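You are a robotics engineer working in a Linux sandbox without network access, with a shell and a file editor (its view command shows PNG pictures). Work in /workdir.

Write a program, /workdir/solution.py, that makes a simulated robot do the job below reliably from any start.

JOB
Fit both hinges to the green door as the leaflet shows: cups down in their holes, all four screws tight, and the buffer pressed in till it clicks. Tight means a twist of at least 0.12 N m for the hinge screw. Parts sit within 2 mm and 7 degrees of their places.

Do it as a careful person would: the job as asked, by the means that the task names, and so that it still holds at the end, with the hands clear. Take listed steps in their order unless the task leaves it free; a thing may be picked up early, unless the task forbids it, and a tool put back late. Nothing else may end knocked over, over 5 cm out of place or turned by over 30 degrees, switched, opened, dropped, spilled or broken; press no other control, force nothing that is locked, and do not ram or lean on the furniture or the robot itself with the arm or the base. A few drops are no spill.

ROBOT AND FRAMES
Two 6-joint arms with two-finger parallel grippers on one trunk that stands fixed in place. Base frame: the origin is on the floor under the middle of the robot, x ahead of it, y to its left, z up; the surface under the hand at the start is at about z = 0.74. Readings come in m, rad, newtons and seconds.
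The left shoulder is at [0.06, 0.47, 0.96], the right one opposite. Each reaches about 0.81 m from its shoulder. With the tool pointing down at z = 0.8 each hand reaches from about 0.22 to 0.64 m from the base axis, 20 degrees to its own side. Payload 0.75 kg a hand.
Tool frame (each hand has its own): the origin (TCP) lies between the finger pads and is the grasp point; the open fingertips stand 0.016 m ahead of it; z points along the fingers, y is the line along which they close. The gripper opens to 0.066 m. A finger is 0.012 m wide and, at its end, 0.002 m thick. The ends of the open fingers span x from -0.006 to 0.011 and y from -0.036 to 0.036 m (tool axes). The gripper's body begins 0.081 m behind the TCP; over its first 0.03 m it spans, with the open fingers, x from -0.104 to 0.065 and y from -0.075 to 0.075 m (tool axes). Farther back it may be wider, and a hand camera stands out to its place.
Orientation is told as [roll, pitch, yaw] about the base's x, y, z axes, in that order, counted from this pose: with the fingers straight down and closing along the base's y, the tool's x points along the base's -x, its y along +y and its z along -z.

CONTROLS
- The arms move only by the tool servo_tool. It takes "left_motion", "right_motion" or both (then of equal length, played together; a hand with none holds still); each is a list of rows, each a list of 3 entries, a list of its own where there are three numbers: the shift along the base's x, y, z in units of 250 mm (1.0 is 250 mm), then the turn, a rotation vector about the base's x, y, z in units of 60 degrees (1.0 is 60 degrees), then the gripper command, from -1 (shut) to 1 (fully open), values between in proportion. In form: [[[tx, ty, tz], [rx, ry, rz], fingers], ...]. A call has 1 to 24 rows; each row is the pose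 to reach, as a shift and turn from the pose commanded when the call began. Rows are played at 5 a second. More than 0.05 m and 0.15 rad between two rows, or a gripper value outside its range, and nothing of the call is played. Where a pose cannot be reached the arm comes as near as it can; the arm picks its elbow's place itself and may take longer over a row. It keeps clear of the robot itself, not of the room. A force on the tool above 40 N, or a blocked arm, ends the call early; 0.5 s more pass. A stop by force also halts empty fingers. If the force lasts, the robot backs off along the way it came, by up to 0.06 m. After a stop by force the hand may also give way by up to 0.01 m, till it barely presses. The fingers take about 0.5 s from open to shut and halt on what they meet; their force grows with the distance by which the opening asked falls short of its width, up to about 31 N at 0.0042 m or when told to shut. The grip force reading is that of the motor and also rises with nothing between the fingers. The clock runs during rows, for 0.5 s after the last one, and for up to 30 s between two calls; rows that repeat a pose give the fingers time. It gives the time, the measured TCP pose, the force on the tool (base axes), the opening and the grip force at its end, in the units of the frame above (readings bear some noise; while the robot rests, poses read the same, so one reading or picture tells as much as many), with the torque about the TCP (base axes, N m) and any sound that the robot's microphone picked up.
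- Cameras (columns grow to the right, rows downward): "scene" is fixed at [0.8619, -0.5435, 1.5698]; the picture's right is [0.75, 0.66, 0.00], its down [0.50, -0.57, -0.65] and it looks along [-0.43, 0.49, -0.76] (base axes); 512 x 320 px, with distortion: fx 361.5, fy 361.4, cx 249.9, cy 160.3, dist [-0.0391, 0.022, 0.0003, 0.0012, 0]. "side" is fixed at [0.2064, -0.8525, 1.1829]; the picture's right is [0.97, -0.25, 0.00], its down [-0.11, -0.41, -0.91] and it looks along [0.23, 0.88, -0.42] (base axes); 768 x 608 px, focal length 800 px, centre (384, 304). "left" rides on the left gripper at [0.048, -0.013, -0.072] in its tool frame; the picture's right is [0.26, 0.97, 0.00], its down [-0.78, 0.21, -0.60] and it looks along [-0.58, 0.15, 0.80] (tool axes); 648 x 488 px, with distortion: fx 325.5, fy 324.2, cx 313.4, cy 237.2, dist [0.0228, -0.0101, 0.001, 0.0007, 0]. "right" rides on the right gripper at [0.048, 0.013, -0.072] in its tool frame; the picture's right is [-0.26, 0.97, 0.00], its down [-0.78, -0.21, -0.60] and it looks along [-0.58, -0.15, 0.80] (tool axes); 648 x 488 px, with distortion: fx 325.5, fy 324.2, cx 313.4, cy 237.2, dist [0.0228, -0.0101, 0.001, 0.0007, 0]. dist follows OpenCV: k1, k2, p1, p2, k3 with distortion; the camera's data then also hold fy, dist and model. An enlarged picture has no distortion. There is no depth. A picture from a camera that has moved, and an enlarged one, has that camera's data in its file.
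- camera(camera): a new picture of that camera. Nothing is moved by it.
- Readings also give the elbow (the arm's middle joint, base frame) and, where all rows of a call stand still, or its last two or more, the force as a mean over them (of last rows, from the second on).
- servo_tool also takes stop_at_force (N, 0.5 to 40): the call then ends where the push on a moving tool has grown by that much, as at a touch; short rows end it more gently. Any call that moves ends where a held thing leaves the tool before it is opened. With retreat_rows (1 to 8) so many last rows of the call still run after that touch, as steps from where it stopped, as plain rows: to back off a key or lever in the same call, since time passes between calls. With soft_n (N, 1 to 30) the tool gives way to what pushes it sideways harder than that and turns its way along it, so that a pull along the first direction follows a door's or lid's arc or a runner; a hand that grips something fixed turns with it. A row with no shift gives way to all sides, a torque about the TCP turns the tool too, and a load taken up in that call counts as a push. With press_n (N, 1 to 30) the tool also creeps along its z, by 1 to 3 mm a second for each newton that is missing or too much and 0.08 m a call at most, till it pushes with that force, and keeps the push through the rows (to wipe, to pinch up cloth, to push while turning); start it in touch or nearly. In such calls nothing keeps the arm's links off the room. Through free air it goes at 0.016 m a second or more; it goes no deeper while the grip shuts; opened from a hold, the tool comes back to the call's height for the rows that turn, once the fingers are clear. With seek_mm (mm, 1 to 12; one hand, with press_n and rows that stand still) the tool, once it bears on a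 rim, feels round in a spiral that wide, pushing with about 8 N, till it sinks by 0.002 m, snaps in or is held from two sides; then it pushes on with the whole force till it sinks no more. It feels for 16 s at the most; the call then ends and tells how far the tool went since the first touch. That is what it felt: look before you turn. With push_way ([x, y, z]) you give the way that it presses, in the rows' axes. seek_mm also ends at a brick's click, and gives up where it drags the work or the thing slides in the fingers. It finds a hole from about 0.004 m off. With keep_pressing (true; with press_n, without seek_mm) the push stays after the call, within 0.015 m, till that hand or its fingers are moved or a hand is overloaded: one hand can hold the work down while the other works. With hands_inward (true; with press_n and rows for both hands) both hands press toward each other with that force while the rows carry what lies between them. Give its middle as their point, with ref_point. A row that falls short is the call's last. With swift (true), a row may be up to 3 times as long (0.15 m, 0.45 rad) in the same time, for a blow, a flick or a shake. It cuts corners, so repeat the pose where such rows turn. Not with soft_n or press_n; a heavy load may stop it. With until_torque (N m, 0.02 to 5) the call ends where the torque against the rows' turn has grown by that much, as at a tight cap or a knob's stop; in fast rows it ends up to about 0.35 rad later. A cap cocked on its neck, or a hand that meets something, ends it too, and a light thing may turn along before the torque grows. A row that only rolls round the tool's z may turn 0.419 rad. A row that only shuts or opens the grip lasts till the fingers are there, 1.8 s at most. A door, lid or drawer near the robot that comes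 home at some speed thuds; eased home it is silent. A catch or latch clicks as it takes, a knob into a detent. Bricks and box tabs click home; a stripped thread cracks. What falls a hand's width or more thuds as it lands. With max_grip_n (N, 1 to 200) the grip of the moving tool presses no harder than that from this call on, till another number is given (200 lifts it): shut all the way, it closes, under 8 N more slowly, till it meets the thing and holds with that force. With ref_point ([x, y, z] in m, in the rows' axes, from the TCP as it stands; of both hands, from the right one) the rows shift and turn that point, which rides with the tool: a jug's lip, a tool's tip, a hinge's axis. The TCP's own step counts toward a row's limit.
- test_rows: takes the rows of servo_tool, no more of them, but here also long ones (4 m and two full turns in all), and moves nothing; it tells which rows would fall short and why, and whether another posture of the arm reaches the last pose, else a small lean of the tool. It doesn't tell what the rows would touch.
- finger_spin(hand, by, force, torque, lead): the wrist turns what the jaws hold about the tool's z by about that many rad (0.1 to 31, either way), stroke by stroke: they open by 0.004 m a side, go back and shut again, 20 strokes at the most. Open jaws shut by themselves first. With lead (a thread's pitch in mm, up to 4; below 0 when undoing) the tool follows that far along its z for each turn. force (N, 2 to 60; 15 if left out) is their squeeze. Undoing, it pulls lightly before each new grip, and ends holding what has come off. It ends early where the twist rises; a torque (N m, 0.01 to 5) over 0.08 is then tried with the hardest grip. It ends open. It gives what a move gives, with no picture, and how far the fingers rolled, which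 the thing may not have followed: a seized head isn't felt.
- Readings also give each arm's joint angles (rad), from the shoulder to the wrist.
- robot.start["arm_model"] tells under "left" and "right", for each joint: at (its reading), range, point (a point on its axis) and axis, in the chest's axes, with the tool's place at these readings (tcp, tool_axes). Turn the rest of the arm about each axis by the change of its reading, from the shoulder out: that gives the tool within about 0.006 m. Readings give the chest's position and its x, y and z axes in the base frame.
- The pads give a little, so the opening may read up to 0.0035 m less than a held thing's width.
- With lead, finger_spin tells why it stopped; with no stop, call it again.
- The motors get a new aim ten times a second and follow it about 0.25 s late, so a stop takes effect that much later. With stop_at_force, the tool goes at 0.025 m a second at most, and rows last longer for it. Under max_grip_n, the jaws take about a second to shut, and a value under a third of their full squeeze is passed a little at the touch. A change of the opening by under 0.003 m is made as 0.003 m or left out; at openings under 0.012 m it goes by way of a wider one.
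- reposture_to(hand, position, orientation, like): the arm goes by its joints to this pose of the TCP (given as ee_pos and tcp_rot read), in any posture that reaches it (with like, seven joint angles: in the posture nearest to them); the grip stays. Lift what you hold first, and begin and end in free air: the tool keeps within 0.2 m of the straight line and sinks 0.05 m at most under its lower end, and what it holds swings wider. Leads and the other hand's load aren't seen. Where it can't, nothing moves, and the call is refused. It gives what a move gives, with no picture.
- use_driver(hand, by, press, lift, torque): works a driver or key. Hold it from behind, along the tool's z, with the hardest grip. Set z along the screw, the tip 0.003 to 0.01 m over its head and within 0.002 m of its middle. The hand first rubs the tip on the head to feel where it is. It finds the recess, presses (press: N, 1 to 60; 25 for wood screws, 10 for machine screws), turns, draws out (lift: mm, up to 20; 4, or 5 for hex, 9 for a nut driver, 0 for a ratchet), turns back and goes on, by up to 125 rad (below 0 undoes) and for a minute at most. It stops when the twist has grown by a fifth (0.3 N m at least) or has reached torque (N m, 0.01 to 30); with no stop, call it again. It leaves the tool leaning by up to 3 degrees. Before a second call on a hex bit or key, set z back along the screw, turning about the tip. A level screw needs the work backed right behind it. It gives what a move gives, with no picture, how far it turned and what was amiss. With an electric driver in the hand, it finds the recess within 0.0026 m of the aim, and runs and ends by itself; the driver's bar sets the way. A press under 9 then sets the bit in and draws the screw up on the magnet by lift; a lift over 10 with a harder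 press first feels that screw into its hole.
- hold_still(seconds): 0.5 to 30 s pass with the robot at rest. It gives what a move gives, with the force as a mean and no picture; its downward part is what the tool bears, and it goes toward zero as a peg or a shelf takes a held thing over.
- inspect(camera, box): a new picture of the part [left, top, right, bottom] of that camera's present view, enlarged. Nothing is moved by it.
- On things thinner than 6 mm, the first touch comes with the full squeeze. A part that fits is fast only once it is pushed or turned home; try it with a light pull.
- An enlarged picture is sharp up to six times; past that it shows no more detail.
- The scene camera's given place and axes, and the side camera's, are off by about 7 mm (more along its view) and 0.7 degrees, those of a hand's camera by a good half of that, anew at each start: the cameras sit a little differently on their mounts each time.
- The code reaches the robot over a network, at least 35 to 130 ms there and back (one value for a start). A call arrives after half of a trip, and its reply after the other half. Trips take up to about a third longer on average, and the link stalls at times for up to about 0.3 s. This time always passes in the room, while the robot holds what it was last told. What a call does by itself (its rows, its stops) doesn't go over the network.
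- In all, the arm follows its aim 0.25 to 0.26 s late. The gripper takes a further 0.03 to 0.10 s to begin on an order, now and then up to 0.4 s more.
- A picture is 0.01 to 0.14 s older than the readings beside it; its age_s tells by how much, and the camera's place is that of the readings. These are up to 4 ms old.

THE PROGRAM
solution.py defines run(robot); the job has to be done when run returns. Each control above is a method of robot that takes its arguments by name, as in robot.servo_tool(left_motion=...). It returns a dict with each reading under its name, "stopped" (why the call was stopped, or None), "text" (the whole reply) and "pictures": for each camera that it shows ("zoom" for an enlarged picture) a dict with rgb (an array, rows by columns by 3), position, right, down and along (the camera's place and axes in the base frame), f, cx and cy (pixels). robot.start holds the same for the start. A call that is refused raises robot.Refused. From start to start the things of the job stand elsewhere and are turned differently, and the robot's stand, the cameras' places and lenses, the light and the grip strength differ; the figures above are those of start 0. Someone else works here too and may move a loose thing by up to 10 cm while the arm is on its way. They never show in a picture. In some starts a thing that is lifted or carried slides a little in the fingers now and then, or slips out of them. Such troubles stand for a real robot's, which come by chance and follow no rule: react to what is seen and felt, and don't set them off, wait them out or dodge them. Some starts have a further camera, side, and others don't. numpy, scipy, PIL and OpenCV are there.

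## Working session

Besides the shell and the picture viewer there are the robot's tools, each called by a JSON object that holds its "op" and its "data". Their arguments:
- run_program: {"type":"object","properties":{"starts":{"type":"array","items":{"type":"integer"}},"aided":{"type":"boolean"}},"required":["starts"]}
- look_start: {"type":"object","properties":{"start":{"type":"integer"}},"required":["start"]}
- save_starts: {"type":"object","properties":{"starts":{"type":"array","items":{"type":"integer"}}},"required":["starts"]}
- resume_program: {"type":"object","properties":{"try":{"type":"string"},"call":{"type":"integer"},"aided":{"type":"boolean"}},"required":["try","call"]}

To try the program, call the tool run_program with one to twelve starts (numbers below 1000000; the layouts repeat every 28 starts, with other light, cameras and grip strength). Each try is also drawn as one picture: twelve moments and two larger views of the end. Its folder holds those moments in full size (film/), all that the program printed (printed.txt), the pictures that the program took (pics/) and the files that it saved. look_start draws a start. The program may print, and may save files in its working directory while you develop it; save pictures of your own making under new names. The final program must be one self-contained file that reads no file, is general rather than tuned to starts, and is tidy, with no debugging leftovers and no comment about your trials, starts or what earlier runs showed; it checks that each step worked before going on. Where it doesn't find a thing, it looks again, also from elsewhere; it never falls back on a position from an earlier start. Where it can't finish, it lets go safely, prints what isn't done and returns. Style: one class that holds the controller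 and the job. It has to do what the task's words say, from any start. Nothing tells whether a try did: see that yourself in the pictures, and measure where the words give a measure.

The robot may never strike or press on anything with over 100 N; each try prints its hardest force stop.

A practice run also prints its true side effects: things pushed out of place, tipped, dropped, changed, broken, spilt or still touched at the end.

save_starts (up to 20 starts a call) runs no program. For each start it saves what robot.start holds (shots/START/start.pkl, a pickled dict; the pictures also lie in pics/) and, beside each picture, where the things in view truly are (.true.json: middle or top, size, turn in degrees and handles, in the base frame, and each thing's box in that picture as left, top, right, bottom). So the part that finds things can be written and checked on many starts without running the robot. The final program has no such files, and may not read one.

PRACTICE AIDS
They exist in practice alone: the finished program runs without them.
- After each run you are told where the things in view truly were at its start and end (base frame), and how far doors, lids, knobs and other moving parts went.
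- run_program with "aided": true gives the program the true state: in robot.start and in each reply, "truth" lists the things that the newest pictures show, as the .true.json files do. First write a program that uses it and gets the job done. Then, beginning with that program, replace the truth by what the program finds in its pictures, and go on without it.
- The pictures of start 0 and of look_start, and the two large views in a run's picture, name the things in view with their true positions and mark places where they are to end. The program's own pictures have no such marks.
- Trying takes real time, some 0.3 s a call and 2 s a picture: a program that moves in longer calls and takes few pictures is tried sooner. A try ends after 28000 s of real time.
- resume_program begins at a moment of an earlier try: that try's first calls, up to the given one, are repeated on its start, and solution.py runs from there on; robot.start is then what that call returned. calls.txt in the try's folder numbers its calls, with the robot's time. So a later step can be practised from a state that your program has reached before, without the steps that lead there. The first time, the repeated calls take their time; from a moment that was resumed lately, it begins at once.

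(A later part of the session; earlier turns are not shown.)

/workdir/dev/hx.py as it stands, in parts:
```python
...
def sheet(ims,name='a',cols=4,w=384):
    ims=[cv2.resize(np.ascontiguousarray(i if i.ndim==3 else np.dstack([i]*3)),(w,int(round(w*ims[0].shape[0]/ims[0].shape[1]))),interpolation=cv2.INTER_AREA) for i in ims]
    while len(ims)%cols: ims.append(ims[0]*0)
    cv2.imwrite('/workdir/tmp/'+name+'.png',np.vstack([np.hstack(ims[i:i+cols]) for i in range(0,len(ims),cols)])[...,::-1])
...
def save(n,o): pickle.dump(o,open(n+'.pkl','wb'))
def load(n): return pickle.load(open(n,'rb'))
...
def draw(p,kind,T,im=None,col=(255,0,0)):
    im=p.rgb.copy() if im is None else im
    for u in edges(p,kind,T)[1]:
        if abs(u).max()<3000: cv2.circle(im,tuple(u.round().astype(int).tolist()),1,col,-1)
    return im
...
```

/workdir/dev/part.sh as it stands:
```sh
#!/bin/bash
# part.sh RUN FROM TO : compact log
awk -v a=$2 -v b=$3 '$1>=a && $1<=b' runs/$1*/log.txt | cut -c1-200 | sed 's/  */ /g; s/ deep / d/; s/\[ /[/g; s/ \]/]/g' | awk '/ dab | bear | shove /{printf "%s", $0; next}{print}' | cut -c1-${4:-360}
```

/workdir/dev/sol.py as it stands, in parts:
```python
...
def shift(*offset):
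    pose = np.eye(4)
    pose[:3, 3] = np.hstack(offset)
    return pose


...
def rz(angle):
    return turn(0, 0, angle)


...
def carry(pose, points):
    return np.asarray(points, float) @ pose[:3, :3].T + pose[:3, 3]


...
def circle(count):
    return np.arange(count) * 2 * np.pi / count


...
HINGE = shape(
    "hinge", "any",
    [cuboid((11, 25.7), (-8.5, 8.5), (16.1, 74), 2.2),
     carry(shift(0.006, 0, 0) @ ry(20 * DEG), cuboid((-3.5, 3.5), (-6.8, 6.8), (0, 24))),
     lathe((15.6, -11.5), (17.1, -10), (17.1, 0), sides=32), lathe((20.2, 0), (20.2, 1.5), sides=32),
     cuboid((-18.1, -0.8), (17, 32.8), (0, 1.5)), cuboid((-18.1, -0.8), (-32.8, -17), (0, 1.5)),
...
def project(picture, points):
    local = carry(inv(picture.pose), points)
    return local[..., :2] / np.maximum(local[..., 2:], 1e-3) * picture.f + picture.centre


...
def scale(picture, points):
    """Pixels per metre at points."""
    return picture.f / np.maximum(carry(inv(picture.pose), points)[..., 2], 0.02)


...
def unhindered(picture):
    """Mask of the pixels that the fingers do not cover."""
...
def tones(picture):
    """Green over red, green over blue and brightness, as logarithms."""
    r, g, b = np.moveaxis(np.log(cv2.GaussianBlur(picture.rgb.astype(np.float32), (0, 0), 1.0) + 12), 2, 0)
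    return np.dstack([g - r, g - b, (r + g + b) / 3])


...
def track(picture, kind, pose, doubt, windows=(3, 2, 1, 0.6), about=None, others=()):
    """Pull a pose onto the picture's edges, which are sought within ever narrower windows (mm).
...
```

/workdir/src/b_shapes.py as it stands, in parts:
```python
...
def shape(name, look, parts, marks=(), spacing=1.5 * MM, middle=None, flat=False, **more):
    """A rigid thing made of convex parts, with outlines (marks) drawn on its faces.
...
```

View /workdir/tmp/a.png

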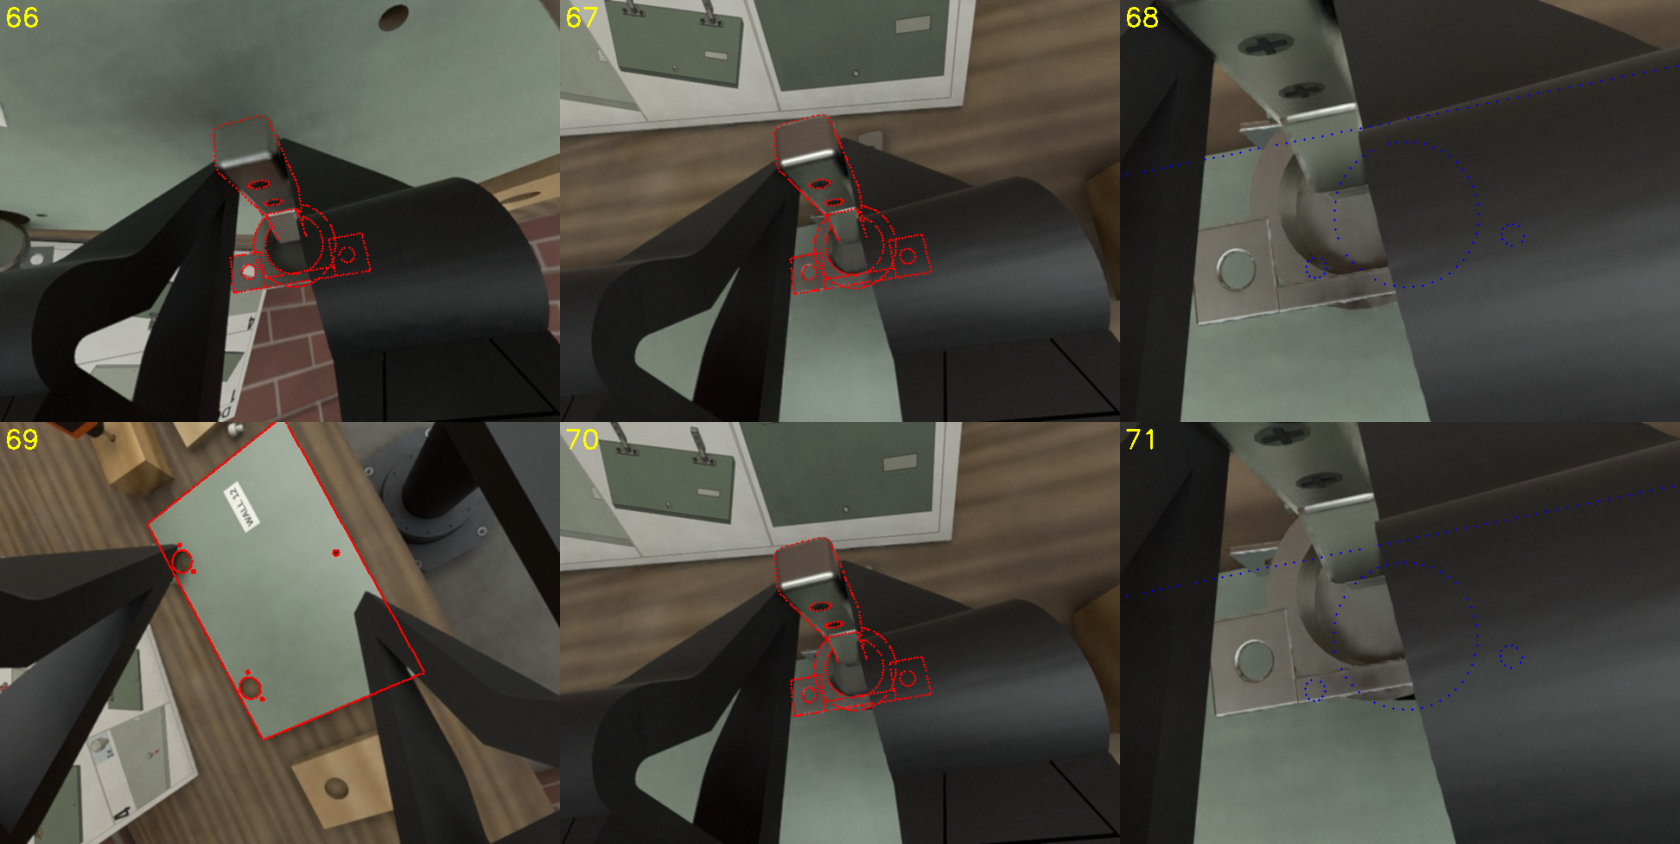

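```bash
cd /workdir && dev/part.sh 062_start92 172 312 170 | grep -v "^ *[0-9]* dab" | head -90
```

```text
172 door True 0.93 [519.8 -28.6] 3.57 pic 35
172 door True 0.94 [519.1 -27.3] 3.61 pic 35
172 STEP fit hinge 1 fit_hinge t=451 real=518
172 grip hinge left fine z [-0.26 0. -0.97] x [1. 0. -0.3] q [0.5 0.3 1.9 0. 0.7 -0.1]
176 refine hinge True 0.60 moved 1 axis 0 spin -0 pic 36
183 hold True 0.60 w 17.2 [0.7 -0.9 0.2] [1.7 0.1 0.1] pic 37
185 hold True 0.66 w 17.2 [0.7 -0.6 0.] [1.3 0.3 1.] pic 38
192 set down
192 grip hinge right fine z [0.82 0. -0.57] x [0.6 0. 0.8] q [0.7 0.7 1.5 1.3 0.8 1.2]
198 refine hinge True 0.72 moved 1 axis 0 spin -0 pic 40
205 hold True 0.74 w 17.2 [0.2 0.6 0.] [-1. 0.1 -0.7] pic 41
208 hold True 0.68 w 17.2 [0.2 0.4 0.1] [-0.6 0.1 -1.3] pic 42
209 FAIL the hinge left the fingers | ('stopped in row 20 (right hand): the held thing left the tool; the commanded pose is now the measured one', 0.066, 0.0)
210 STEP fit hinge 1 fit_hinge t=532 real=610
212 take_aim False
214 examine hinge [553. -74. 775.] False 0.12
216 examine hinge [675. 5. 757.] False 0.16
217 examine hinge [530. -165. 775.] False 0.36
218 examine hinge [630. -135. 763.] False 0.23
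221 examine hinge [695. -10. 757.] False 0.25
222 examine hinge [525. -160. 775.] False 0.18
223 examine hinge [555. -310. 775.] False 0.32
226 examine hinge [680. 5. 757.] False 0.28
229 examine hinge [650. -140. 763.] False 0.22
230 examine hinge [800. -220. 757.] True 0.45
232 examine hinge [809. -203. 777.] True 0.47
238 examine hinge [615. 5. 775.] False 0.16
239 examine hinge [635. 105. 775.] False 0.27
240 examine hinge [630. 170. 775.] False 0.36
246 examine hinge [655. -215. 775.] False 0.31
247 examine hinge [635. 105. 775.] True 0.48
249 examine hinge [614. 58. 780.] False 0.20
250 examine hinge [785. 70. 757.] True 0.60
255 examine hinge [630. 175. 775.] True 0.38
257 examine hinge [603. 186. 775.] True 0.41
257 FAIL no grip brings the hinge to its place | 
258 STEP fit hinge 1 fit_hinge t=787 real=1011
260 examine hinge [606. 185. 757.] False 0.27
262 examine hinge [630. 175. 775.] False 0.29
263 examine hinge [670. 0. 757.] True 0.40
265 examine hinge [692. -22. 778.] True 0.54
266 examine hinge [710. 245. 757.] False 0.00
269 examine hinge [670. -10. 757.] False 0.35
270 examine hinge [625. 170. 775.] False 0.29
271 examine hinge [770. 165. 757.] True 0.60
273 examine hinge [790. 156. 779.] False 0.36
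278 examine hinge [635. 85. 775.] False 0.18
279 examine hinge [645. -85. 775.] False 0.27
282 examine hinge [630. 120. 775.] True 0.40
284 examine hinge [608. 116. 769.] False 0.23
285 examine hinge [670. 325. 757.] False 0.00
286 examine hinge [415. 375. 757.] False 0.00
294 examine hinge [635. -115. 775.] False 0.22
295 examine hinge [530. -185. 775.] False 0.27
296 examine hinge [690. -415. 757.] False 0.12
300 examine hinge [615. 210. 775.] False 0.32
301 examine hinge [530. 205. 775.] False 0.13
306 examine hinge [530. -165. 775.] False 0.27
309 examine hinge [625. 75. 775.] False 0.32
310 examine hinge [525. -160. 775.] False 0.16
311 examine hinge [460. -235. 757.] False 0.16
311 FAIL a hinge is not found again | 
312 STEP fit hinge 1 fit_hinge t=1094 real=1463
```

```bash
cd /workdir && dev/part.sh 062_start174 74 570 150 | grep -v "^ *[0-9]* dab" | grep -v "examine.*False" | head -150
```

```text
 74 survey ['hinge block d=[0.8 -7.2 -0.] axis 0.0 yaw -0.7 (tilt 0)', 'screw block d=[-5.1 -2.9 -0.] axis 0.0 yaw -0.7 (tilt 0)', 'hinge d=[1.1 -4.4 
 74 STEP fit hinge 1 fit_hinge t=260 real=337
 74 FAIL no grip brings the hinge to its place | 
 75 STEP fit hinge 1 fit_hinge t=265 real=343
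 78 examine hinge [546. -363. 757.] True 0.61
 78 FAIL no grip brings the hinge to its place | 
 79 STEP fit hinge 1 fit_hinge t=283 real=364
 81 examine hinge [558. -362. 757.] True 0.51
 83 examine hinge [548. -372. 770.] True 0.44
 85 examine hinge [520. -375. 757.] True 0.56
 87 examine hinge [546. -382. 772.] True 0.48
 87 FAIL no grip brings the hinge to its place | 
 88 STEP fit hinge 1 fit_hinge t=325 real=435
 88 grip hinge left rough z [0.66 -0.62 -0.42] x [-0.3 0.3 -0.9] q [0.2 0.5 2.5 -0.6 -1.2 -0.1]
 92 SHORT ["left hand out of reach, approached as far as the arm can: row 15 (row 15: the arm can't take that pose from this posture; short by 0.009 m
 93 take_aim False
 95 refine hinge True 0.79 moved 6 axis 2 spin 3 pic 31
103 hold True 0.83 w 22.2 [0.1 0.1 0.2] [0.8 0.5 -0.7] ROUGH pic 32
106 hold True 0.87 w 22.2 [0.2 -0.1 0.2] [1. 0.6 -1.] ROUGH pic 33
113 set down
113 grip hinge right fine z [0.57 0. -0.82] x [-0.8 0. -0.6] q [1.1 0.7 1.3 -0.7 1. 1.4]
118 refine hinge True 0.69 moved 6 axis 0 spin -6 pic 35
126 hold True 0.76 w 17.2 [0.1 1.3 -0.1] [3.4 0.5 -3.] pic 36
128 hold True 0.76 w 17.2 [0.3 0.6 -0.1] [3.8 0.8 -3.9] pic 37
131 door True 0.83 [504.7 -53.2] -0.56 pic 38
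133 hold True 0.79 w 17.2 [0.3 0.3 -0.] [4. 0.9 -4.3] pic 39
170 hold True 0.70 w 17.2 [-0.7 13.5 -1.] [3.1 1. -6.5] pic 53
177 hold True 0.74 w 17.2 [-0.9 19. -1.2] [2.6 1.1 -7.] pic 54
191 door True 1.00 [503.3 -53.6] -0.62 pic 55
191 seated True 0.59 [-0.2 -0.5 -0.5] [0.8 -0.6 -0.7] [([0.615, -0.165, 0.789], -90.0, 0), ([0.624, 0.382, 0.763], -35.0, 90), ([0.505, -0.05, 0.749],
191 STEP fit hinge 2 fit_hinge t=511 real=677
195 examine hinge [515. -380. 757.] True 0.46
198 examine hinge [568. -403. 766.] True 0.47
203 examine hinge [515. -375. 757.] True 0.50
205 examine hinge [543. -374. 764.] True 0.44
207 examine hinge [380. -255. 757.] True 0.39
208 SHORT ["right hand out of reach, approached as far as the arm can: row 15 (row 15: the arm can't take that pose from this posture; short by 0.009 
209 take_aim False
224 examine hinge [515. -395. 757.] True 0.42
239 examine hinge [770. -295. 757.] True 0.63
241 examine hinge [515. -440. 757.] True 0.65
256 FAIL a hinge is not found again | 
257 STEP fit hinge 2 fit_hinge t=907 real=1288
259 examine hinge [543. -382. 757.] True 0.61
259 grip hinge right rough z [0.52 -0.48 0.71] x [0.5 -0.5 -0.7] q [0.2 0.3 2.3 0.1 -0.3 0.1]
263 refine hinge False 0.06 moved 0 axis 0 spin -0 pic 98
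268 examine hinge [558. -363. 757.] True 0.65
268 FAIL no grip brings the hinge to its place | 
269 STEP fit hinge 2 fit_hinge t=955 real=1342
271 examine hinge [555. -363. 757.] True 0.60
271 grip hinge right rough z [0.91 0. 0.42] x [-0.4 0. 0.9] q [-0.2 0.6 1.9 -1.9 -0.9 -1.]
276 refine hinge True 0.38 moved 12 axis 8 spin -0 pic 101
276 grip hinge right rough z [0.52 -0.48 0.71] x [0.5 -0.5 -0.7] q [0.3 0.3 2.3 0.6 -0.3 -0.3]
279 refine hinge True 0.68 moved 28 axis 2 spin -0 pic 102
279 FAIL no grip brings the hinge to its place | 
280 STEP fit hinge 2 fit_hinge t=1010 real=1407
286 examine hinge [765. -295. 757.] True 0.61
287 examine hinge [590. -195. 775.] True 0.38
294 examine hinge [930. -300. 757.] True 0.65
297 examine hinge [760. -290. 757.] True 0.46
304 examine hinge [755. -220. 757.] True 0.42
306 examine hinge [770. -186. 772.] True 0.45
309 examine hinge [480. -405. 757.] True 0.40
312 examine hinge [490. -410. 773.] True 0.53
319 examine hinge [500. -480. 757.] True 0.50
328 examine hinge [530. -490. 757.] True 0.44
330 examine hinge [559. -439. 767.] True 0.46
338 examine hinge [660. -335. 757.] True 0.48
348 examine hinge [520. -385. 757.] True 0.64
351 examine hinge [560. -372. 764.] True 0.51
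351 grip hinge right rough z [0.66 0.62 0.42] x [-0.3 -0.3 0.9] q [-0.2 0.5 2. 1.3 0.8 2.]
355 refine hinge False 0.33 moved 0 axis 0 spin -0 pic 145
361 examine hinge [560. -370. 757.] True 0.49
363 examine hinge [547. -372. 762.] True 0.39
363 grip hinge right rough z [0.66 0.62 0.42] x [-0.3 -0.3 0.9] q [0.5 0.9 1.1 2.8 -1.4 2.]
367 refine hinge True 0.45 moved 10 axis 0 spin 0 pic 148
378 FAIL no grip brings the hinge to its place | 
379 STEP fit hinge 2 fit_hinge t=1547 real=2116
382 examine hinge [543. -384. 757.] True 0.61
382 grip hinge right rough z [0.52 0.48 0.71] x [0.5 0.5 -0.7] q [0.1 0.3 2.3 0.2 -0.3 -0.2]
387 refine hinge False 0.11 moved 0 axis 0 spin -0 pic 150
392 examine hinge [566. -431. 757.] True 0.45
396 examine hinge [520. -380. 757.] True 0.43
398 examine hinge [562. -424. 765.] True 0.47
403 examine hinge [520. -395. 757.] True 0.40
412 examine hinge [755. -160. 757.] True 0.41
452 FAIL a hinge is not found again | 
453 STEP fit hinge 2 fit_hinge t=1912 real=2584
456 examine hinge [566. -431. 757.] True 0.49
458 examine hinge [558. -404. 773.] True 0.47
462 examine hinge [765. -295. 757.] True 0.68
465 examine hinge [812. -311. 767.] True 0.46
480 examine hinge [765. -295. 757.] True 0.56
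488 examine hinge [400. -240. 775.] True 0.41
512 examine hinge [635. 390. 757.] True 0.50
514 examine hinge [629. 375. 762.] True 0.42
514 grip hinge left rough z [0.94 -0.34 0.] x [0.3 0.9 -0.] q [0.2 0.6 1.5 0.2 0.8 -0.6]
517 refine hinge True 0.45 moved 1 axis 1 spin 0 pic 228
525 hold True 0.57 w 12.2 [0.6 1.1 0.4] [0.4 0.4 0.] ROUGH pic 229
527 hold True 0.58 w 12.2 [0.3 0.7 0.3] [0.4 0.4 0.6] ROUGH pic 230
534 set down
534 grip hinge left fine z [0.82 0. -0.57] x [0.6 0. 0.8] q [0.4 0.8 1.3 0.7 1.2 -1.9]
538 refine hinge True 0.50 moved 5 axis 0 spin 0 pic 232
546 hold True 0.63 w 17.2 [0.2 0.2 0.3] [1.5 0.3 -1.3] pic 233
549 hold True 0.57 w 17.2 [0.2 0.4 0.1] [2.4 0.4 -2.7] pic 234
551 door True 0.75 [503.9 -56.4] -0.95 pic 235
553 hold True 0.62 w 17.2 [0.2 0.8 0.1] [2.7 0.4 -3.3] pic 236
568 door True 1.00 [503.5 -56.6] -0.86 pic 238
568 seated True 0.60 [-0.1 -0.5 0.1] [0.3 0.9 -0.3] [([0.616, -0.165, 0.789], -90.0, 0), ([0.615, 0.065, 0.789], -90.0, 0), ([0.505, -0.05, 0.749], -9
568 STEP set screw 3 stand t=2363 real=3147
568 grip screw right rough z [0.97 0. -0.23] x [0.2 0. 1.] q [0.9 0.6 1.7 -0. 0.9 1.1]
```

```bash
cd /workdir && cat src/c_vision.py
```

```text
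# ------------------------------------------------------------------------------------ vision

FINGER = (((-2.5, 10), (-0.7, 3), 17), ((-22, 24), (-0.7, 25), -35), ((-27, 29), (0, 30), -62))
CELL, CORNER = 0.005, np.array([0.15, -0.85])             # the plan of the table is a grid of such cells
PLAN = CORNER + CELL * np.dstack(np.meshgrid(np.arange(190), np.arange(340), indexing="ij"))


def project(picture, points):
    local = carry(inv(picture.pose), points)
    return local[..., :2] / np.maximum(local[..., 2:], 1e-3) * picture.f + picture.centre


def sight_lines(picture, pixels):
    flat = (np.asarray(pixels, float) - picture.centre) / picture.f
    return np.concatenate([flat, np.ones_like(flat[..., :1])], -1) @ picture.pose[:3, :3].T


def on_level(picture, pixels, level):
    lines, eye = sight_lines(picture, pixels), picture.pose[:3, 3]
    return eye + lines * (level - eye[2]) / np.minimum(lines[..., 2:], -1e-3)


def scale(picture, points):
    """Pixels per metre at points."""
    return picture.f / np.maximum(carry(inv(picture.pose), points)[..., 2], 0.02)


def table_scale(picture):
    return scale(picture, on_level(picture, np.array(picture.rgb.shape[1::-1]) / 2, TABLE))


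def sample(image, pixels, nearest_pixel=False):
    pixels = np.clip(pixels, -9, 9999).astype(np.float32)
    flat = pixels.reshape(len(pixels), -1, 2)
    values = cv2.remap(image, flat[..., 0], flat[..., 1], cv2.INTER_NEAREST if nearest_pixel else cv2.INTER_LINEAR)
    return values.reshape(pixels.shape[:-1] + image.shape[2:])


def hidden(points, eye, screens):
    """Which points lie behind or within one of the convex solids, given by their planes."""
    result = np.zeros(len(points), bool)
    for planes in screens:
        height, rate = points @ planes[:, :3].T + planes[:, 3], (eye - points) @ planes[:, :3].T
        cross = -height / np.where(abs(rate) < 1e-12, 1e-12, rate)
        result |= np.where(rate < 0, cross, 0).max(1) < np.where(rate >= 0, cross, 1).min(1)
    return result


def cached(function):
    """Work a picture's derived image out once."""
    def wrapper(picture, *arguments):
        key = (function.__name__, *arguments)
        if key not in picture.cache:
            picture.cache[key] = function(picture, *arguments)
        return picture.cache[key]
    return wrapper


def finger_solids(tool, opening):
    finger = MM * np.array([[x, y, z] for xs, ys, z in FINGER for x in xs for y in ys]) + [0, opening / 2, 0]
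    return [ConvexHull(carry(tool, finger * [1, side, 1])).equations for side in (1, -1)]


@cached
def unhindered(picture):
    """Mask of the pixels that the fingers do not cover."""
    rows, columns = picture.rgb.shape[:2]
    grid = np.dstack(np.meshgrid(np.arange(2, columns, 4), np.arange(2, rows, 4)))
    eye = picture.pose[:3, 3]
    covered = hidden(eye + 0.3 * sight_lines(picture, grid).reshape(-1, 3), eye, picture.blinds)
    return cv2.resize((~covered).reshape(grid.shape[:2]).astype(np.float32), (columns, rows))


@cached
def tones(picture):
    """Green over red, green over blue and brightness, as logarithms."""
    r, g, b = np.moveaxis(np.log(cv2.GaussianBlur(picture.rgb.astype(np.float32), (0, 0), 1.0) + 12), 2, 0)
    return np.dstack([g - r, g - b, (r + g + b) / 3])


@cached
def coloured(picture, look):
    """How well each pixel has a large thing's colour, judged against the table's."""
    a, b, v = np.moveaxis(tones(picture) - picture.tint, 2, 0)
    mask = {"green": (a > 0.2) & (v > -0.3), "white": (a > 0.06) & (b < -0.1) & (v > -0.1),
            "orange": (a < -0.35) & (b > 0.3), "yellow": (a > -0.3) & (b > 0.55),
            "tan": (abs(a) < 0.08) * (abs(b - 0.06) < 0.12) * np.clip(v / 0.4, 0, 1)}[look].astype(np.float32)
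    if look == "orange":                                  # the handle's black pads count as well
        mask = cv2.morphologyEx(cv2.medianBlur(mask, 5), cv2.MORPH_CLOSE, np.ones((31, 31)))
    return mask


@cached
def salience(picture, look):
    """How much each pixel looks like a small thing on bare wood or on the door."""
    dots, covered = table_scale(picture), unhindered(picture) < 0.99
    tone = (tones(picture) - picture.tint)[tuple(distance_transform_edt(covered, return_indices=True)[1])]
    coarse = np.clip(tone * 100 + 128, 0, 255).astype(np.uint8)
    ground = (cv2.medianBlur(coarse, min(int(0.03 * dots) * 2 + 3, 201)) - 128.0) / 100
    (a, b, v), (da, db, dv) = np.moveaxis(ground, 2, 0), np.moveaxis(tone - ground, 2, 0)
    wood, door = (abs(a - 0.02) < 0.1) & (abs(b) < 0.13) & (v > -0.6), (a > 0.18) & (b > -0.18) & (v > -0.1)
    measure = {"brass": (wood | door) * (a + da > -0.25) * db / 0.3,
               "white": (wood | door) * (b + db < -0.1) * np.minimum(dv / 0.3, -db / 0.05),
               "orange": coloured(picture, "orange"),
               "any": wood * (da - db - 0.03) / 0.1 + door * (abs(dv) - 0.1) / 0.3}[look]
    return (np.clip(measure, 0, 1) * ~covered).astype(np.float32)


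def likeness(picture, kind, door):
    """How much the surroundings of each pixel look like a thing; the door's own patches look like a hinge."""
    measure = salience(picture, "orange" if kind is DRIVER else kind.look).copy()
    for patch in PATCHES * (kind is HINGE):
        cv2.fillConvexPoly(measure, cv2.convexHull(project(picture, carry(door, patch)).astype(np.int32)), 0.1)
    return cv2.GaussianBlur(measure, (0, 0), kind.size * table_scale(picture) / 7)


@cached
def slopes(picture, look):
    """Gradients of the channels in which a thing of this look stands out."""
    mix = {"any": [[0, 0, 1], [2.2, 0, 0], [0, 1.5, 0]], "green": [[2, 0, 0.6]], "brass": [[0, 0.8, 0]],
           "white": [[0, -1, 0.8]], "tan": [[0, 0, 1]]}[look]
    channels = np.dstack([tones(picture) @ np.float32(row) for row in mix])
    return [cv2.Sobel(channels, -1, *order).reshape(channels.shape) / 8 for order in ((1, 0), (0, 1))]


def contrast(look, dx, dy, nx, ny):
    """Strength of an edge with outward normal nx, ny; a thing is brighter than its surroundings in its look."""
    across, along = dx * nx + dy * ny, dy * nx - dx * ny
    strength = np.sqrt(np.maximum((across ** 2 - 3 * along ** 2).sum(-1), 0))
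    return strength if look == "any" else strength * (across[..., 0] < 0)


def edges(picture, kind, pose):
    """Indices, pixels and outward normals of the edge points that face the camera."""
    eye = picture.pose[:3, 3]
    toward = carry(inv(pose), eye) - kind.points
    first, second = (toward * kind.first).sum(1) > 0, (toward * kind.second).sum(1) > 0
    index = np.flatnonzero((first != second) | (first & kind.sharp))
    if kind.flat:
        pixels = project(picture, carry(pose, kind.points[index]))
        index = index[((pixels > -20) & (pixels < np.add(picture.rgb.shape[1::-1], 20))).all(1)]
    index = index[~hidden(skin(kind, pose, index), eye, solids(kind, pose))]
    pixels, along, out = (project(picture, carry(pose, kind.points[index] + 0.1 * MM * way))
                          for way in (0, kind.along[index], kind.outward[index]))
    normals = (along - pixels)[:, ::-1] * [1, -1]
    length = norm(normals, axis=1)
    normals *= (np.sign((normals * (out - pixels)).sum(1)) / (length + 1e-12))[:, None]
    dots = scale(picture, carry(pose, kind.points[index]))
    keep = np.flatnonzero(length > 0.03 * MM * dots)
    cell = kind.spacing * (np.median(dots) if len(dots) else 1)
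    keep = keep[np.unique(np.round(np.c_[pixels[keep] / cell, normals[keep]]) @ [1e6, 1e2, 3, 1], return_index=True)[1]]
    return index[keep], pixels[keep], normals[keep]


def skin(kind, pose, index):
    """Edge points lifted just off a thing's surface."""
    return carry(pose, kind.points[index] + 0.25 * MM * (kind.first[index] + kind.second[index]))


def solids(kind, pose):
    return [planes @ inv(pose) for planes in kind.planes]


def track(picture, kind, pose, doubt, windows=(3, 2, 1, 0.6), about=None, others=()):
    """Pull a pose onto the picture's edges, which are sought within ever narrower windows (mm).

    doubt holds the prior spread of turn and shift in the frame about.  Returns the pose, the
    share of the edges that is in sight, the share of those that fit (score), their number and
    the information matrix of the fit.
    """
    about = shift(carry(pose, kind.middle)) if about is None else about
    inner, x, prior = inv(about) @ pose, np.zeros(6), np.diag(np.asarray(doubt, float) ** -2)
    screens = [planes for other in others for planes in solids(*other)]
    for window in windows:
        index, pixels, normals = edges(picture, kind, about @ twist(x) @ inner)
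        shown = len(index) and (sample(unhindered(picture), pixels) > 0.99) & ~hidden(
            skin(kind, about @ twist(x) @ inner, index), picture.pose[:3, 3], screens)
        if np.sum(shown) < 12:
            return Record(pose=pose, score=0, share=0, count=0, information=0 * prior)
        dots = np.median(scale(picture, carry(pose, kind.points[index])))
        reach = max(window * MM * dots, 2)
        steps = np.arange(-np.ceil(reach) - 1, np.ceil(reach) + 2)
        probes = pixels[:, None] + steps[:, None] * normals[:, None]
        strength = contrast(kind.look, *(sample(d, probes) for d in slopes(picture, kind.look)),
                            normals[:, :1, None], normals[:, 1:, None])
        middle = strength[:, 1:-1]
        peaks = ((middle >= strength[:, :-2]) & (middle > strength[:, 2:]) & (middle > 0.016)
                 & (sample(unhindered(picture), probes[:, 1:-1]) > 0.99))
        merit = peaks * middle ** 0.5 * np.exp(-0.7 * (steps[1:-1] / reach) ** 2)
        found = np.flatnonzero(shown & peaks.any(1))
        best = merit[found].argmax(1)
        a, b, c = (strength[found, best + k] for k in range(3))
        targets = pixels[found] + normals[found] * (steps[best + 1] + 0.5 * (a - c) / (a - 2 * b + c))[:, None]

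        def misses(x):
            points = carry(about @ twist(x) @ inner, kind.points[index[found]])
            return ((project(picture, points) - targets) * normals[found]).sum(1)

        for tightness in (0.8, 0.5, 0.35):
            miss = misses(x)
            jac = np.array([(misses(x + 1e-6 * d) - miss) / 1e-6 for d in np.eye(6)]).T
            weights = (1 + (miss / (reach * tightness)) ** 2) ** -2 / (2.0 + (0.7 * MM * dots) ** 2)
            information = jac.T @ (jac * weights[:, None])
            x = x - np.linalg.solve(information + prior, jac.T @ (weights * miss) + prior @ x)
    fitting, weights = found[abs(misses(x)) < max(0.3 * MM * dots, 0.9)], kind.weights[index]
    return Record(pose=about @ twist(x) @ inner, count=len(fitting), information=information,
                  score=weights[fitting].sum() / max(weights[shown].sum(), 20), share=shown.mean())


def sweep(picture, kind, poses, reach, keep=4):
    """Slide each pose on its level to where its edges fit best, and return the best few."""
    dots = scale(picture, carry(poses[0], kind.middle))
    factor = min(1, 130 / kind.size / dots, 1 / (0.3 * MM * dots))
    small = Record(rgb=cv2.resize(picture.rgb, None, fx=factor, fy=factor, interpolation=cv2.INTER_AREA),
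                   f=picture.f * factor, centre=(picture.centre + 0.5) * factor - 0.5, pose=picture.pose, cache={})
    rows, columns = small.rgb.shape[:2]
    shown, pad, maps = cv2.resize(unhindered(picture), (columns, rows)) > 0.99, int(reach * dots * factor) + 1, []
    for angle in circle(16):
        edge = contrast(kind.look, *slopes(small, kind.look), np.cos(angle), np.sin(angle)) * shown
        edge = cv2.dilate(np.minimum(edge / 0.06, 1).astype(np.float32), np.ones((3, 3)))
        maps.append(np.pad(edge - 0.7 * cv2.blur(edge, (15, 15)), pad))
    results = []
    for pose in poses:
        _, pixels, normals = edges(small, kind, pose)
        votes = np.zeros((2 * pad + 1, 2 * pad + 1), np.float32)
        for i in np.linspace(0, len(pixels) - 1, min(150, len(pixels))).astype(int):
            x, y = np.round(pixels[i]).astype(int)
            if 0 <= x < columns and 0 <= y < rows:
                angle = round(np.arctan2(normals[i, 1], normals[i, 0]) * 8 / np.pi) % 16
                votes += maps[angle][y:y + 2 * pad + 1, x:x + 2 * pad + 1]
        _, best, _, at = cv2.minMaxLoc(votes)
        middle = carry(pose, kind.middle)
        moved = on_level(small, project(small, middle) + at - pad, middle[2])
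        results.append((best / min(150, len(pixels) + 1), shift(moved - middle) @ pose))
    return [pose for _, pose in sorted(results, key=lambda result: -result[0])[:keep]]


def is_orange(picture, pose):
    """One if the driver's handle at this pose would cover mostly orange pixels, else less."""
    pixels = project(picture, carry(pose, HANDLE))
    seen = sample(unhindered(picture), pixels)
    return min(2 * seen @ sample(coloured(picture, "orange"), pixels) / max(seen.sum(), 6), 1)


def table_tint(pictures, sides):
    """The table's colour, seen beside the door."""
    bare = np.array([[x, y * side, TABLE] for side in sides
                     for x in np.arange(0.4, 0.7, 0.01) for y in np.arange(0.3, 0.55, 0.01)])
    return np.median(np.vstack([sample(tones(p), project(p, bare))[sample(unhindered(p), project(p, bare)) > 0.99]
                                for p in pictures]), 0)


def stamp(pictures, look, inside, outside, headings, allowed=True, against=1.0):
    """Score and pose on the table of a large thing whose inside points have its colour and outside points not."""
    layers = {}
    for height in set(np.round(np.r_[inside[:, 2], outside[:, 2]], 2)):
        pixels = [project(p, np.dstack([PLAN, np.full(PLAN.shape[:2], TABLE + height)])) for p in pictures]
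        seen = [sample(unhindered(p), at) for p, at in zip(pictures, pixels)]
        votes = sum(s * ((1 + against) * sample(coloured(p, look), at) - against) for p, at, s in zip(pictures, pixels, seen))
        layers[height] = np.pad(votes / (sum(seen) + 0.8), 60)
    best, (rows, columns) = (-np.inf, None), PLAN.shape[:2]
    for angle in headings:
        total = np.zeros((rows, columns), np.float32)
        for points, weight in ((inside, 0.6 / len(inside)), (outside, -0.4 / max(len(outside), 1))):
            for x, y, z in carry(rz(angle), points):
                i, j = round(x / CELL) + 60, round(y / CELL) + 60
                total += weight * layers[np.round(z, 2)][i:i + rows, j:j + columns]
        _, score, _, (j, i) = cv2.minMaxLoc(cv2.blur(total, (2, 2)) * allowed)
        if score > best[0]:
            best = score, shift(PLAN[i, j] - CELL / 2, TABLE) @ rz(angle)
    return best


def face(low, high, step=0.02):
    """Points on a rectangle between two corners, which may rise with x, and points just round it."""
    def grid(margin):
        xs, ys = (np.linspace(a - margin, b + margin, int((b - a) / step) + 2) for a, b in zip(low[:2], high[:2]))
        return np.array([[[x, y, np.interp(x, (low[0], high[0]), (low[2], high[2]))] for y in ys] for x in xs])
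    rim = grid(0.012)
    return grid(-0.006).reshape(-1, 3), np.vstack([rim[0], rim[-1], rim[:, 0], rim[:, -1]])
```

```bash
cd /workdir && cat > dev/t12.py <<'EOF'
# collect hinge fits with labels
import sys; sys.path.insert(0,'/workdir/dev')
from hx import *
from multiprocessing import Pool
def one(d):
    out=[]
    for f in sorted(glob.glob(d+'/p[0-9]*.pkl')):
        try: p=load(f)
        except Exception: continue
        ov=[T for n,T in getattr(p,'over',[]) if n=='hinge']
        if not ov or not hasattr(p,'tint') or p.opening<0.04: continue
        tr=[t for t in p.truth if t['name']=='concealed hinge']
        seen=[]
        for T in ov:
            m=carry(T,HINGE.middle)
            if any(norm(m-s)<1e-4 for s in seen): continue
            seen.append(m)
            if p.point is not None and norm((m-p.point)[:2])>0.09: continue
            dist=min([norm(m-t['centre']) for t in tr],default=1)
            out.append((f,T,dist,p.n))
    return out
if __name__=='__main__':
    ds=[d for d in sorted(glob.glob('/workdir/runs/0*')) if int(os.path.basename(d)[:3])>=48]
    with Pool(os.cpu_count()) as P: R=sum(P.map(one,ds),[])
    save('/workdir/tmp/hfits',R); d=np.array([r[2] for r in R]); print(len(ds),len(R),np.histogram(d,[0,.01,.015,.02,.03,.05,.1,2])[0],os.cpu_count())
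EOF
time python dev/t12.py
```

```text
65 1096 [742  67   7   4  16  25 235] 2
real	0m3.559s
user	0m2.823s
sys	0m0.784s
```

```bash
cd /workdir && cat > dev/t13.py <<'EOF'
import sys; sys.path.insert(0,'/workdir/dev')
from hx import *
from multiprocessing import Pool
def getp(f):
    p=load(f); p.rgb=cv2.imdecode(p.rgb,1); return p
def silhouette(p,T):
    m=np.zeros(p.rgb.shape[:2],np.uint8)
    for part in HINGE.parts: cv2.fillConvexPoly(m,cv2.convexHull(project(p,carry(T,part)).clip(-5000,5000).astype(np.int32)),1)
    return m
def feat(r):
    f,T,dist,n=r; p=getp(f)
    fit=track(p,HINGE,T,[.005,.005,.005,.0005,.0005,.0005],(1,.8))
    if fit.score<.3: return None
    T=fit.pose; dots=scale(p,carry(T,HINGE.middle))
    m=silhouette(p,T); vis=unhindered(p)>.99
    k=int(.006*dots)*2+1
    ring=(cv2.dilate(m,np.ones((k,k)))>0)&(cv2.dilate(m,np.ones((5,5)))==0)&vis; ins=(cv2.erode(m,np.ones((3,3)))>0)&vis
    if ins.sum()<50 or ring.sum()<50: return None
    t=tones(p)-p.tint
    chance=np.mean([track(p,HINGE,shift(carry(rz(a),[.006,0,0]))@T,[1e-5]*6,(.8,)).score for a in circle(5)])
    return dict(f=f,T=T,dist=dist,score=fit.score,share=fit.share,count=fit.count,chance=chance,ins=np.percentile(t[ins],[10,25,50,75,90],axis=0),ring=np.percentile(t[ring],[10,25,50,75,90],axis=0),dots=dots,
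      grey=np.percentile((t[...,0]-t[...,1])[ins],[10,25,50,75,90]),rgrey=np.percentile((t[...,0]-t[...,1])[ring],[10,25,50,75,90]))
if __name__=='__main__':
    R=load('/workdir/tmp/hfits')
    with Pool(2) as P: X=[x for x in P.map(feat,R,8) if x]
    save('/workdir/tmp/hfeat',X)
    for name,S in (('true',[x for x in X if x['dist']<.015]),('false',[x for x in X if x['dist']>.03])):
        print(name,len(S))
        for k,fn in dict(score=lambda x:x['score'],share=lambda x:x['share'],chance=lambda x:x['chance'],net=lambda x:x['score']-x['chance'],grey=lambda x:x['grey'][2],rgrey=lambda x:x['rgrey'][2],a=lambda x:x['ins'][2,0],b=lambda x:x['ins'][2,1],v=lambda x:x['ins'][2,2]).items():
            print('  ',k,np.percentile([fn(x) for x in S],[0,1,5,25,50,75,95,99,100]).round(2))
EOF
time python dev/t13.py
```

```text
Traceback (most recent call last):
  File "/workdir/dev/t13.py", line 24, in <module>
    R=load('/workdir/tmp/hfits')
  File "/workdir/dev/hx.py", line 12, in load
    def load(n): return pickle.load(open(n,'rb'))
                                    ~~~~^^^^^^^^
FileNotFoundError: [Errno 2] No such file or directory: '/workdir/tmp/hfits'

real	0m1.950s
user	0m1.925s
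sys	0m0.216s
```

```bash
cd /workdir && sed -i "s#load('/workdir/tmp/hfits')#load('/workdir/tmp/hfits.pkl')#" dev/t13.py && time python dev/t13.py
```

```text
true 805
   score [0.32 0.41 0.49 0.56 0.62 0.67 0.75 0.87 0.94]
   share [0.16 0.23 0.31 0.92 1.   1.   1.   1.   1.  ]
   chance [0.05 0.07 0.08 0.1  0.12 0.13 0.18 0.22 0.28]
   net [0.05 0.27 0.34 0.43 0.5  0.56 0.64 0.73 0.86]
   grey [-0.89 -0.06  0.05  0.19  0.23  0.27  0.32  0.35  0.39]
   rgrey [-0.79 -0.56  0.01  0.03  0.3   0.33  0.36  0.38  0.39]
   a [-0.52 -0.03 -0.    0.09  0.11  0.14  0.16  0.18  0.19]
   b [-0.21 -0.18 -0.17 -0.14 -0.11 -0.09 -0.05  0.02  0.37]
   v [-0.62 -0.43 -0.32 -0.14 -0.02  0.12  0.52  0.82  1.1 ]
false 99
   score [0.3  0.3  0.31 0.34 0.39 0.48 0.63 0.73 0.75]
   share [0.23 0.24 0.34 0.61 0.85 1.   1.   1.   1.  ]
   chance [0.01 0.01 0.02 0.06 0.08 0.11 0.15 0.17 0.21]
   net [0.17 0.19 0.21 0.27 0.31 0.39 0.5  0.62 0.73]
   grey [-0.24 -0.23 -0.18  0.02  0.28  0.3   0.32  0.36  0.36]
   rgrey [-0.22 -0.2  -0.1   0.02  0.28  0.3   0.33  0.36  0.36]
   a [-0.09 -0.08 -0.05  0.01  0.12  0.14  0.21  0.22  0.22]
   b [-0.19 -0.18 -0.18 -0.16 -0.11 -0.01  0.13  0.15  0.16]
   v [-0.82 -0.43 -0.3  -0.13  0.13  0.54  0.74  0.8   0.83]
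real	1m36.098s
user	2m55.654s
sys	0m12.503s
```

```bash
cd /workdir && cat > dev/t14.py <<'EOF'
import sys; sys.path.insert(0,'/workdir/dev')
from t13 import *
X=load('/workdir/tmp/hfeat.pkl')
def tile(x):
    p=getp(x['f']); im=draw(p,HINGE,x['T']); c=project(p,carry(x['T'],HINGE.middle)); h=int(.07*x['dots'])
    im=cv2.getRectSubPix(im,(2*h,2*h),(float(c[0]),float(c[1]))); im=cv2.resize(im,(240,240))
    cv2.putText(im,'%s %s'%(x['f'].split('/')[-2].replace('start',''),x['f'][-7:-4]),(2,14),0,.45,(255,255,0),1)
    cv2.putText(im,'s%.2f h%.2f c%.2f g%.2f'%(x['score'],x['share'],x['chance'],x['grey'][2]),(2,232),0,.45,(255,255,0),1); return im
if __name__=='__main__':
    S=sorted([x for x in X if x['dist']>.03],key=lambda x:-x['score'])[:48]
    sheet([tile(x) for x in S],cols=8,w=240)
EOF
python dev/t14.py
```

```text
(no output)
```

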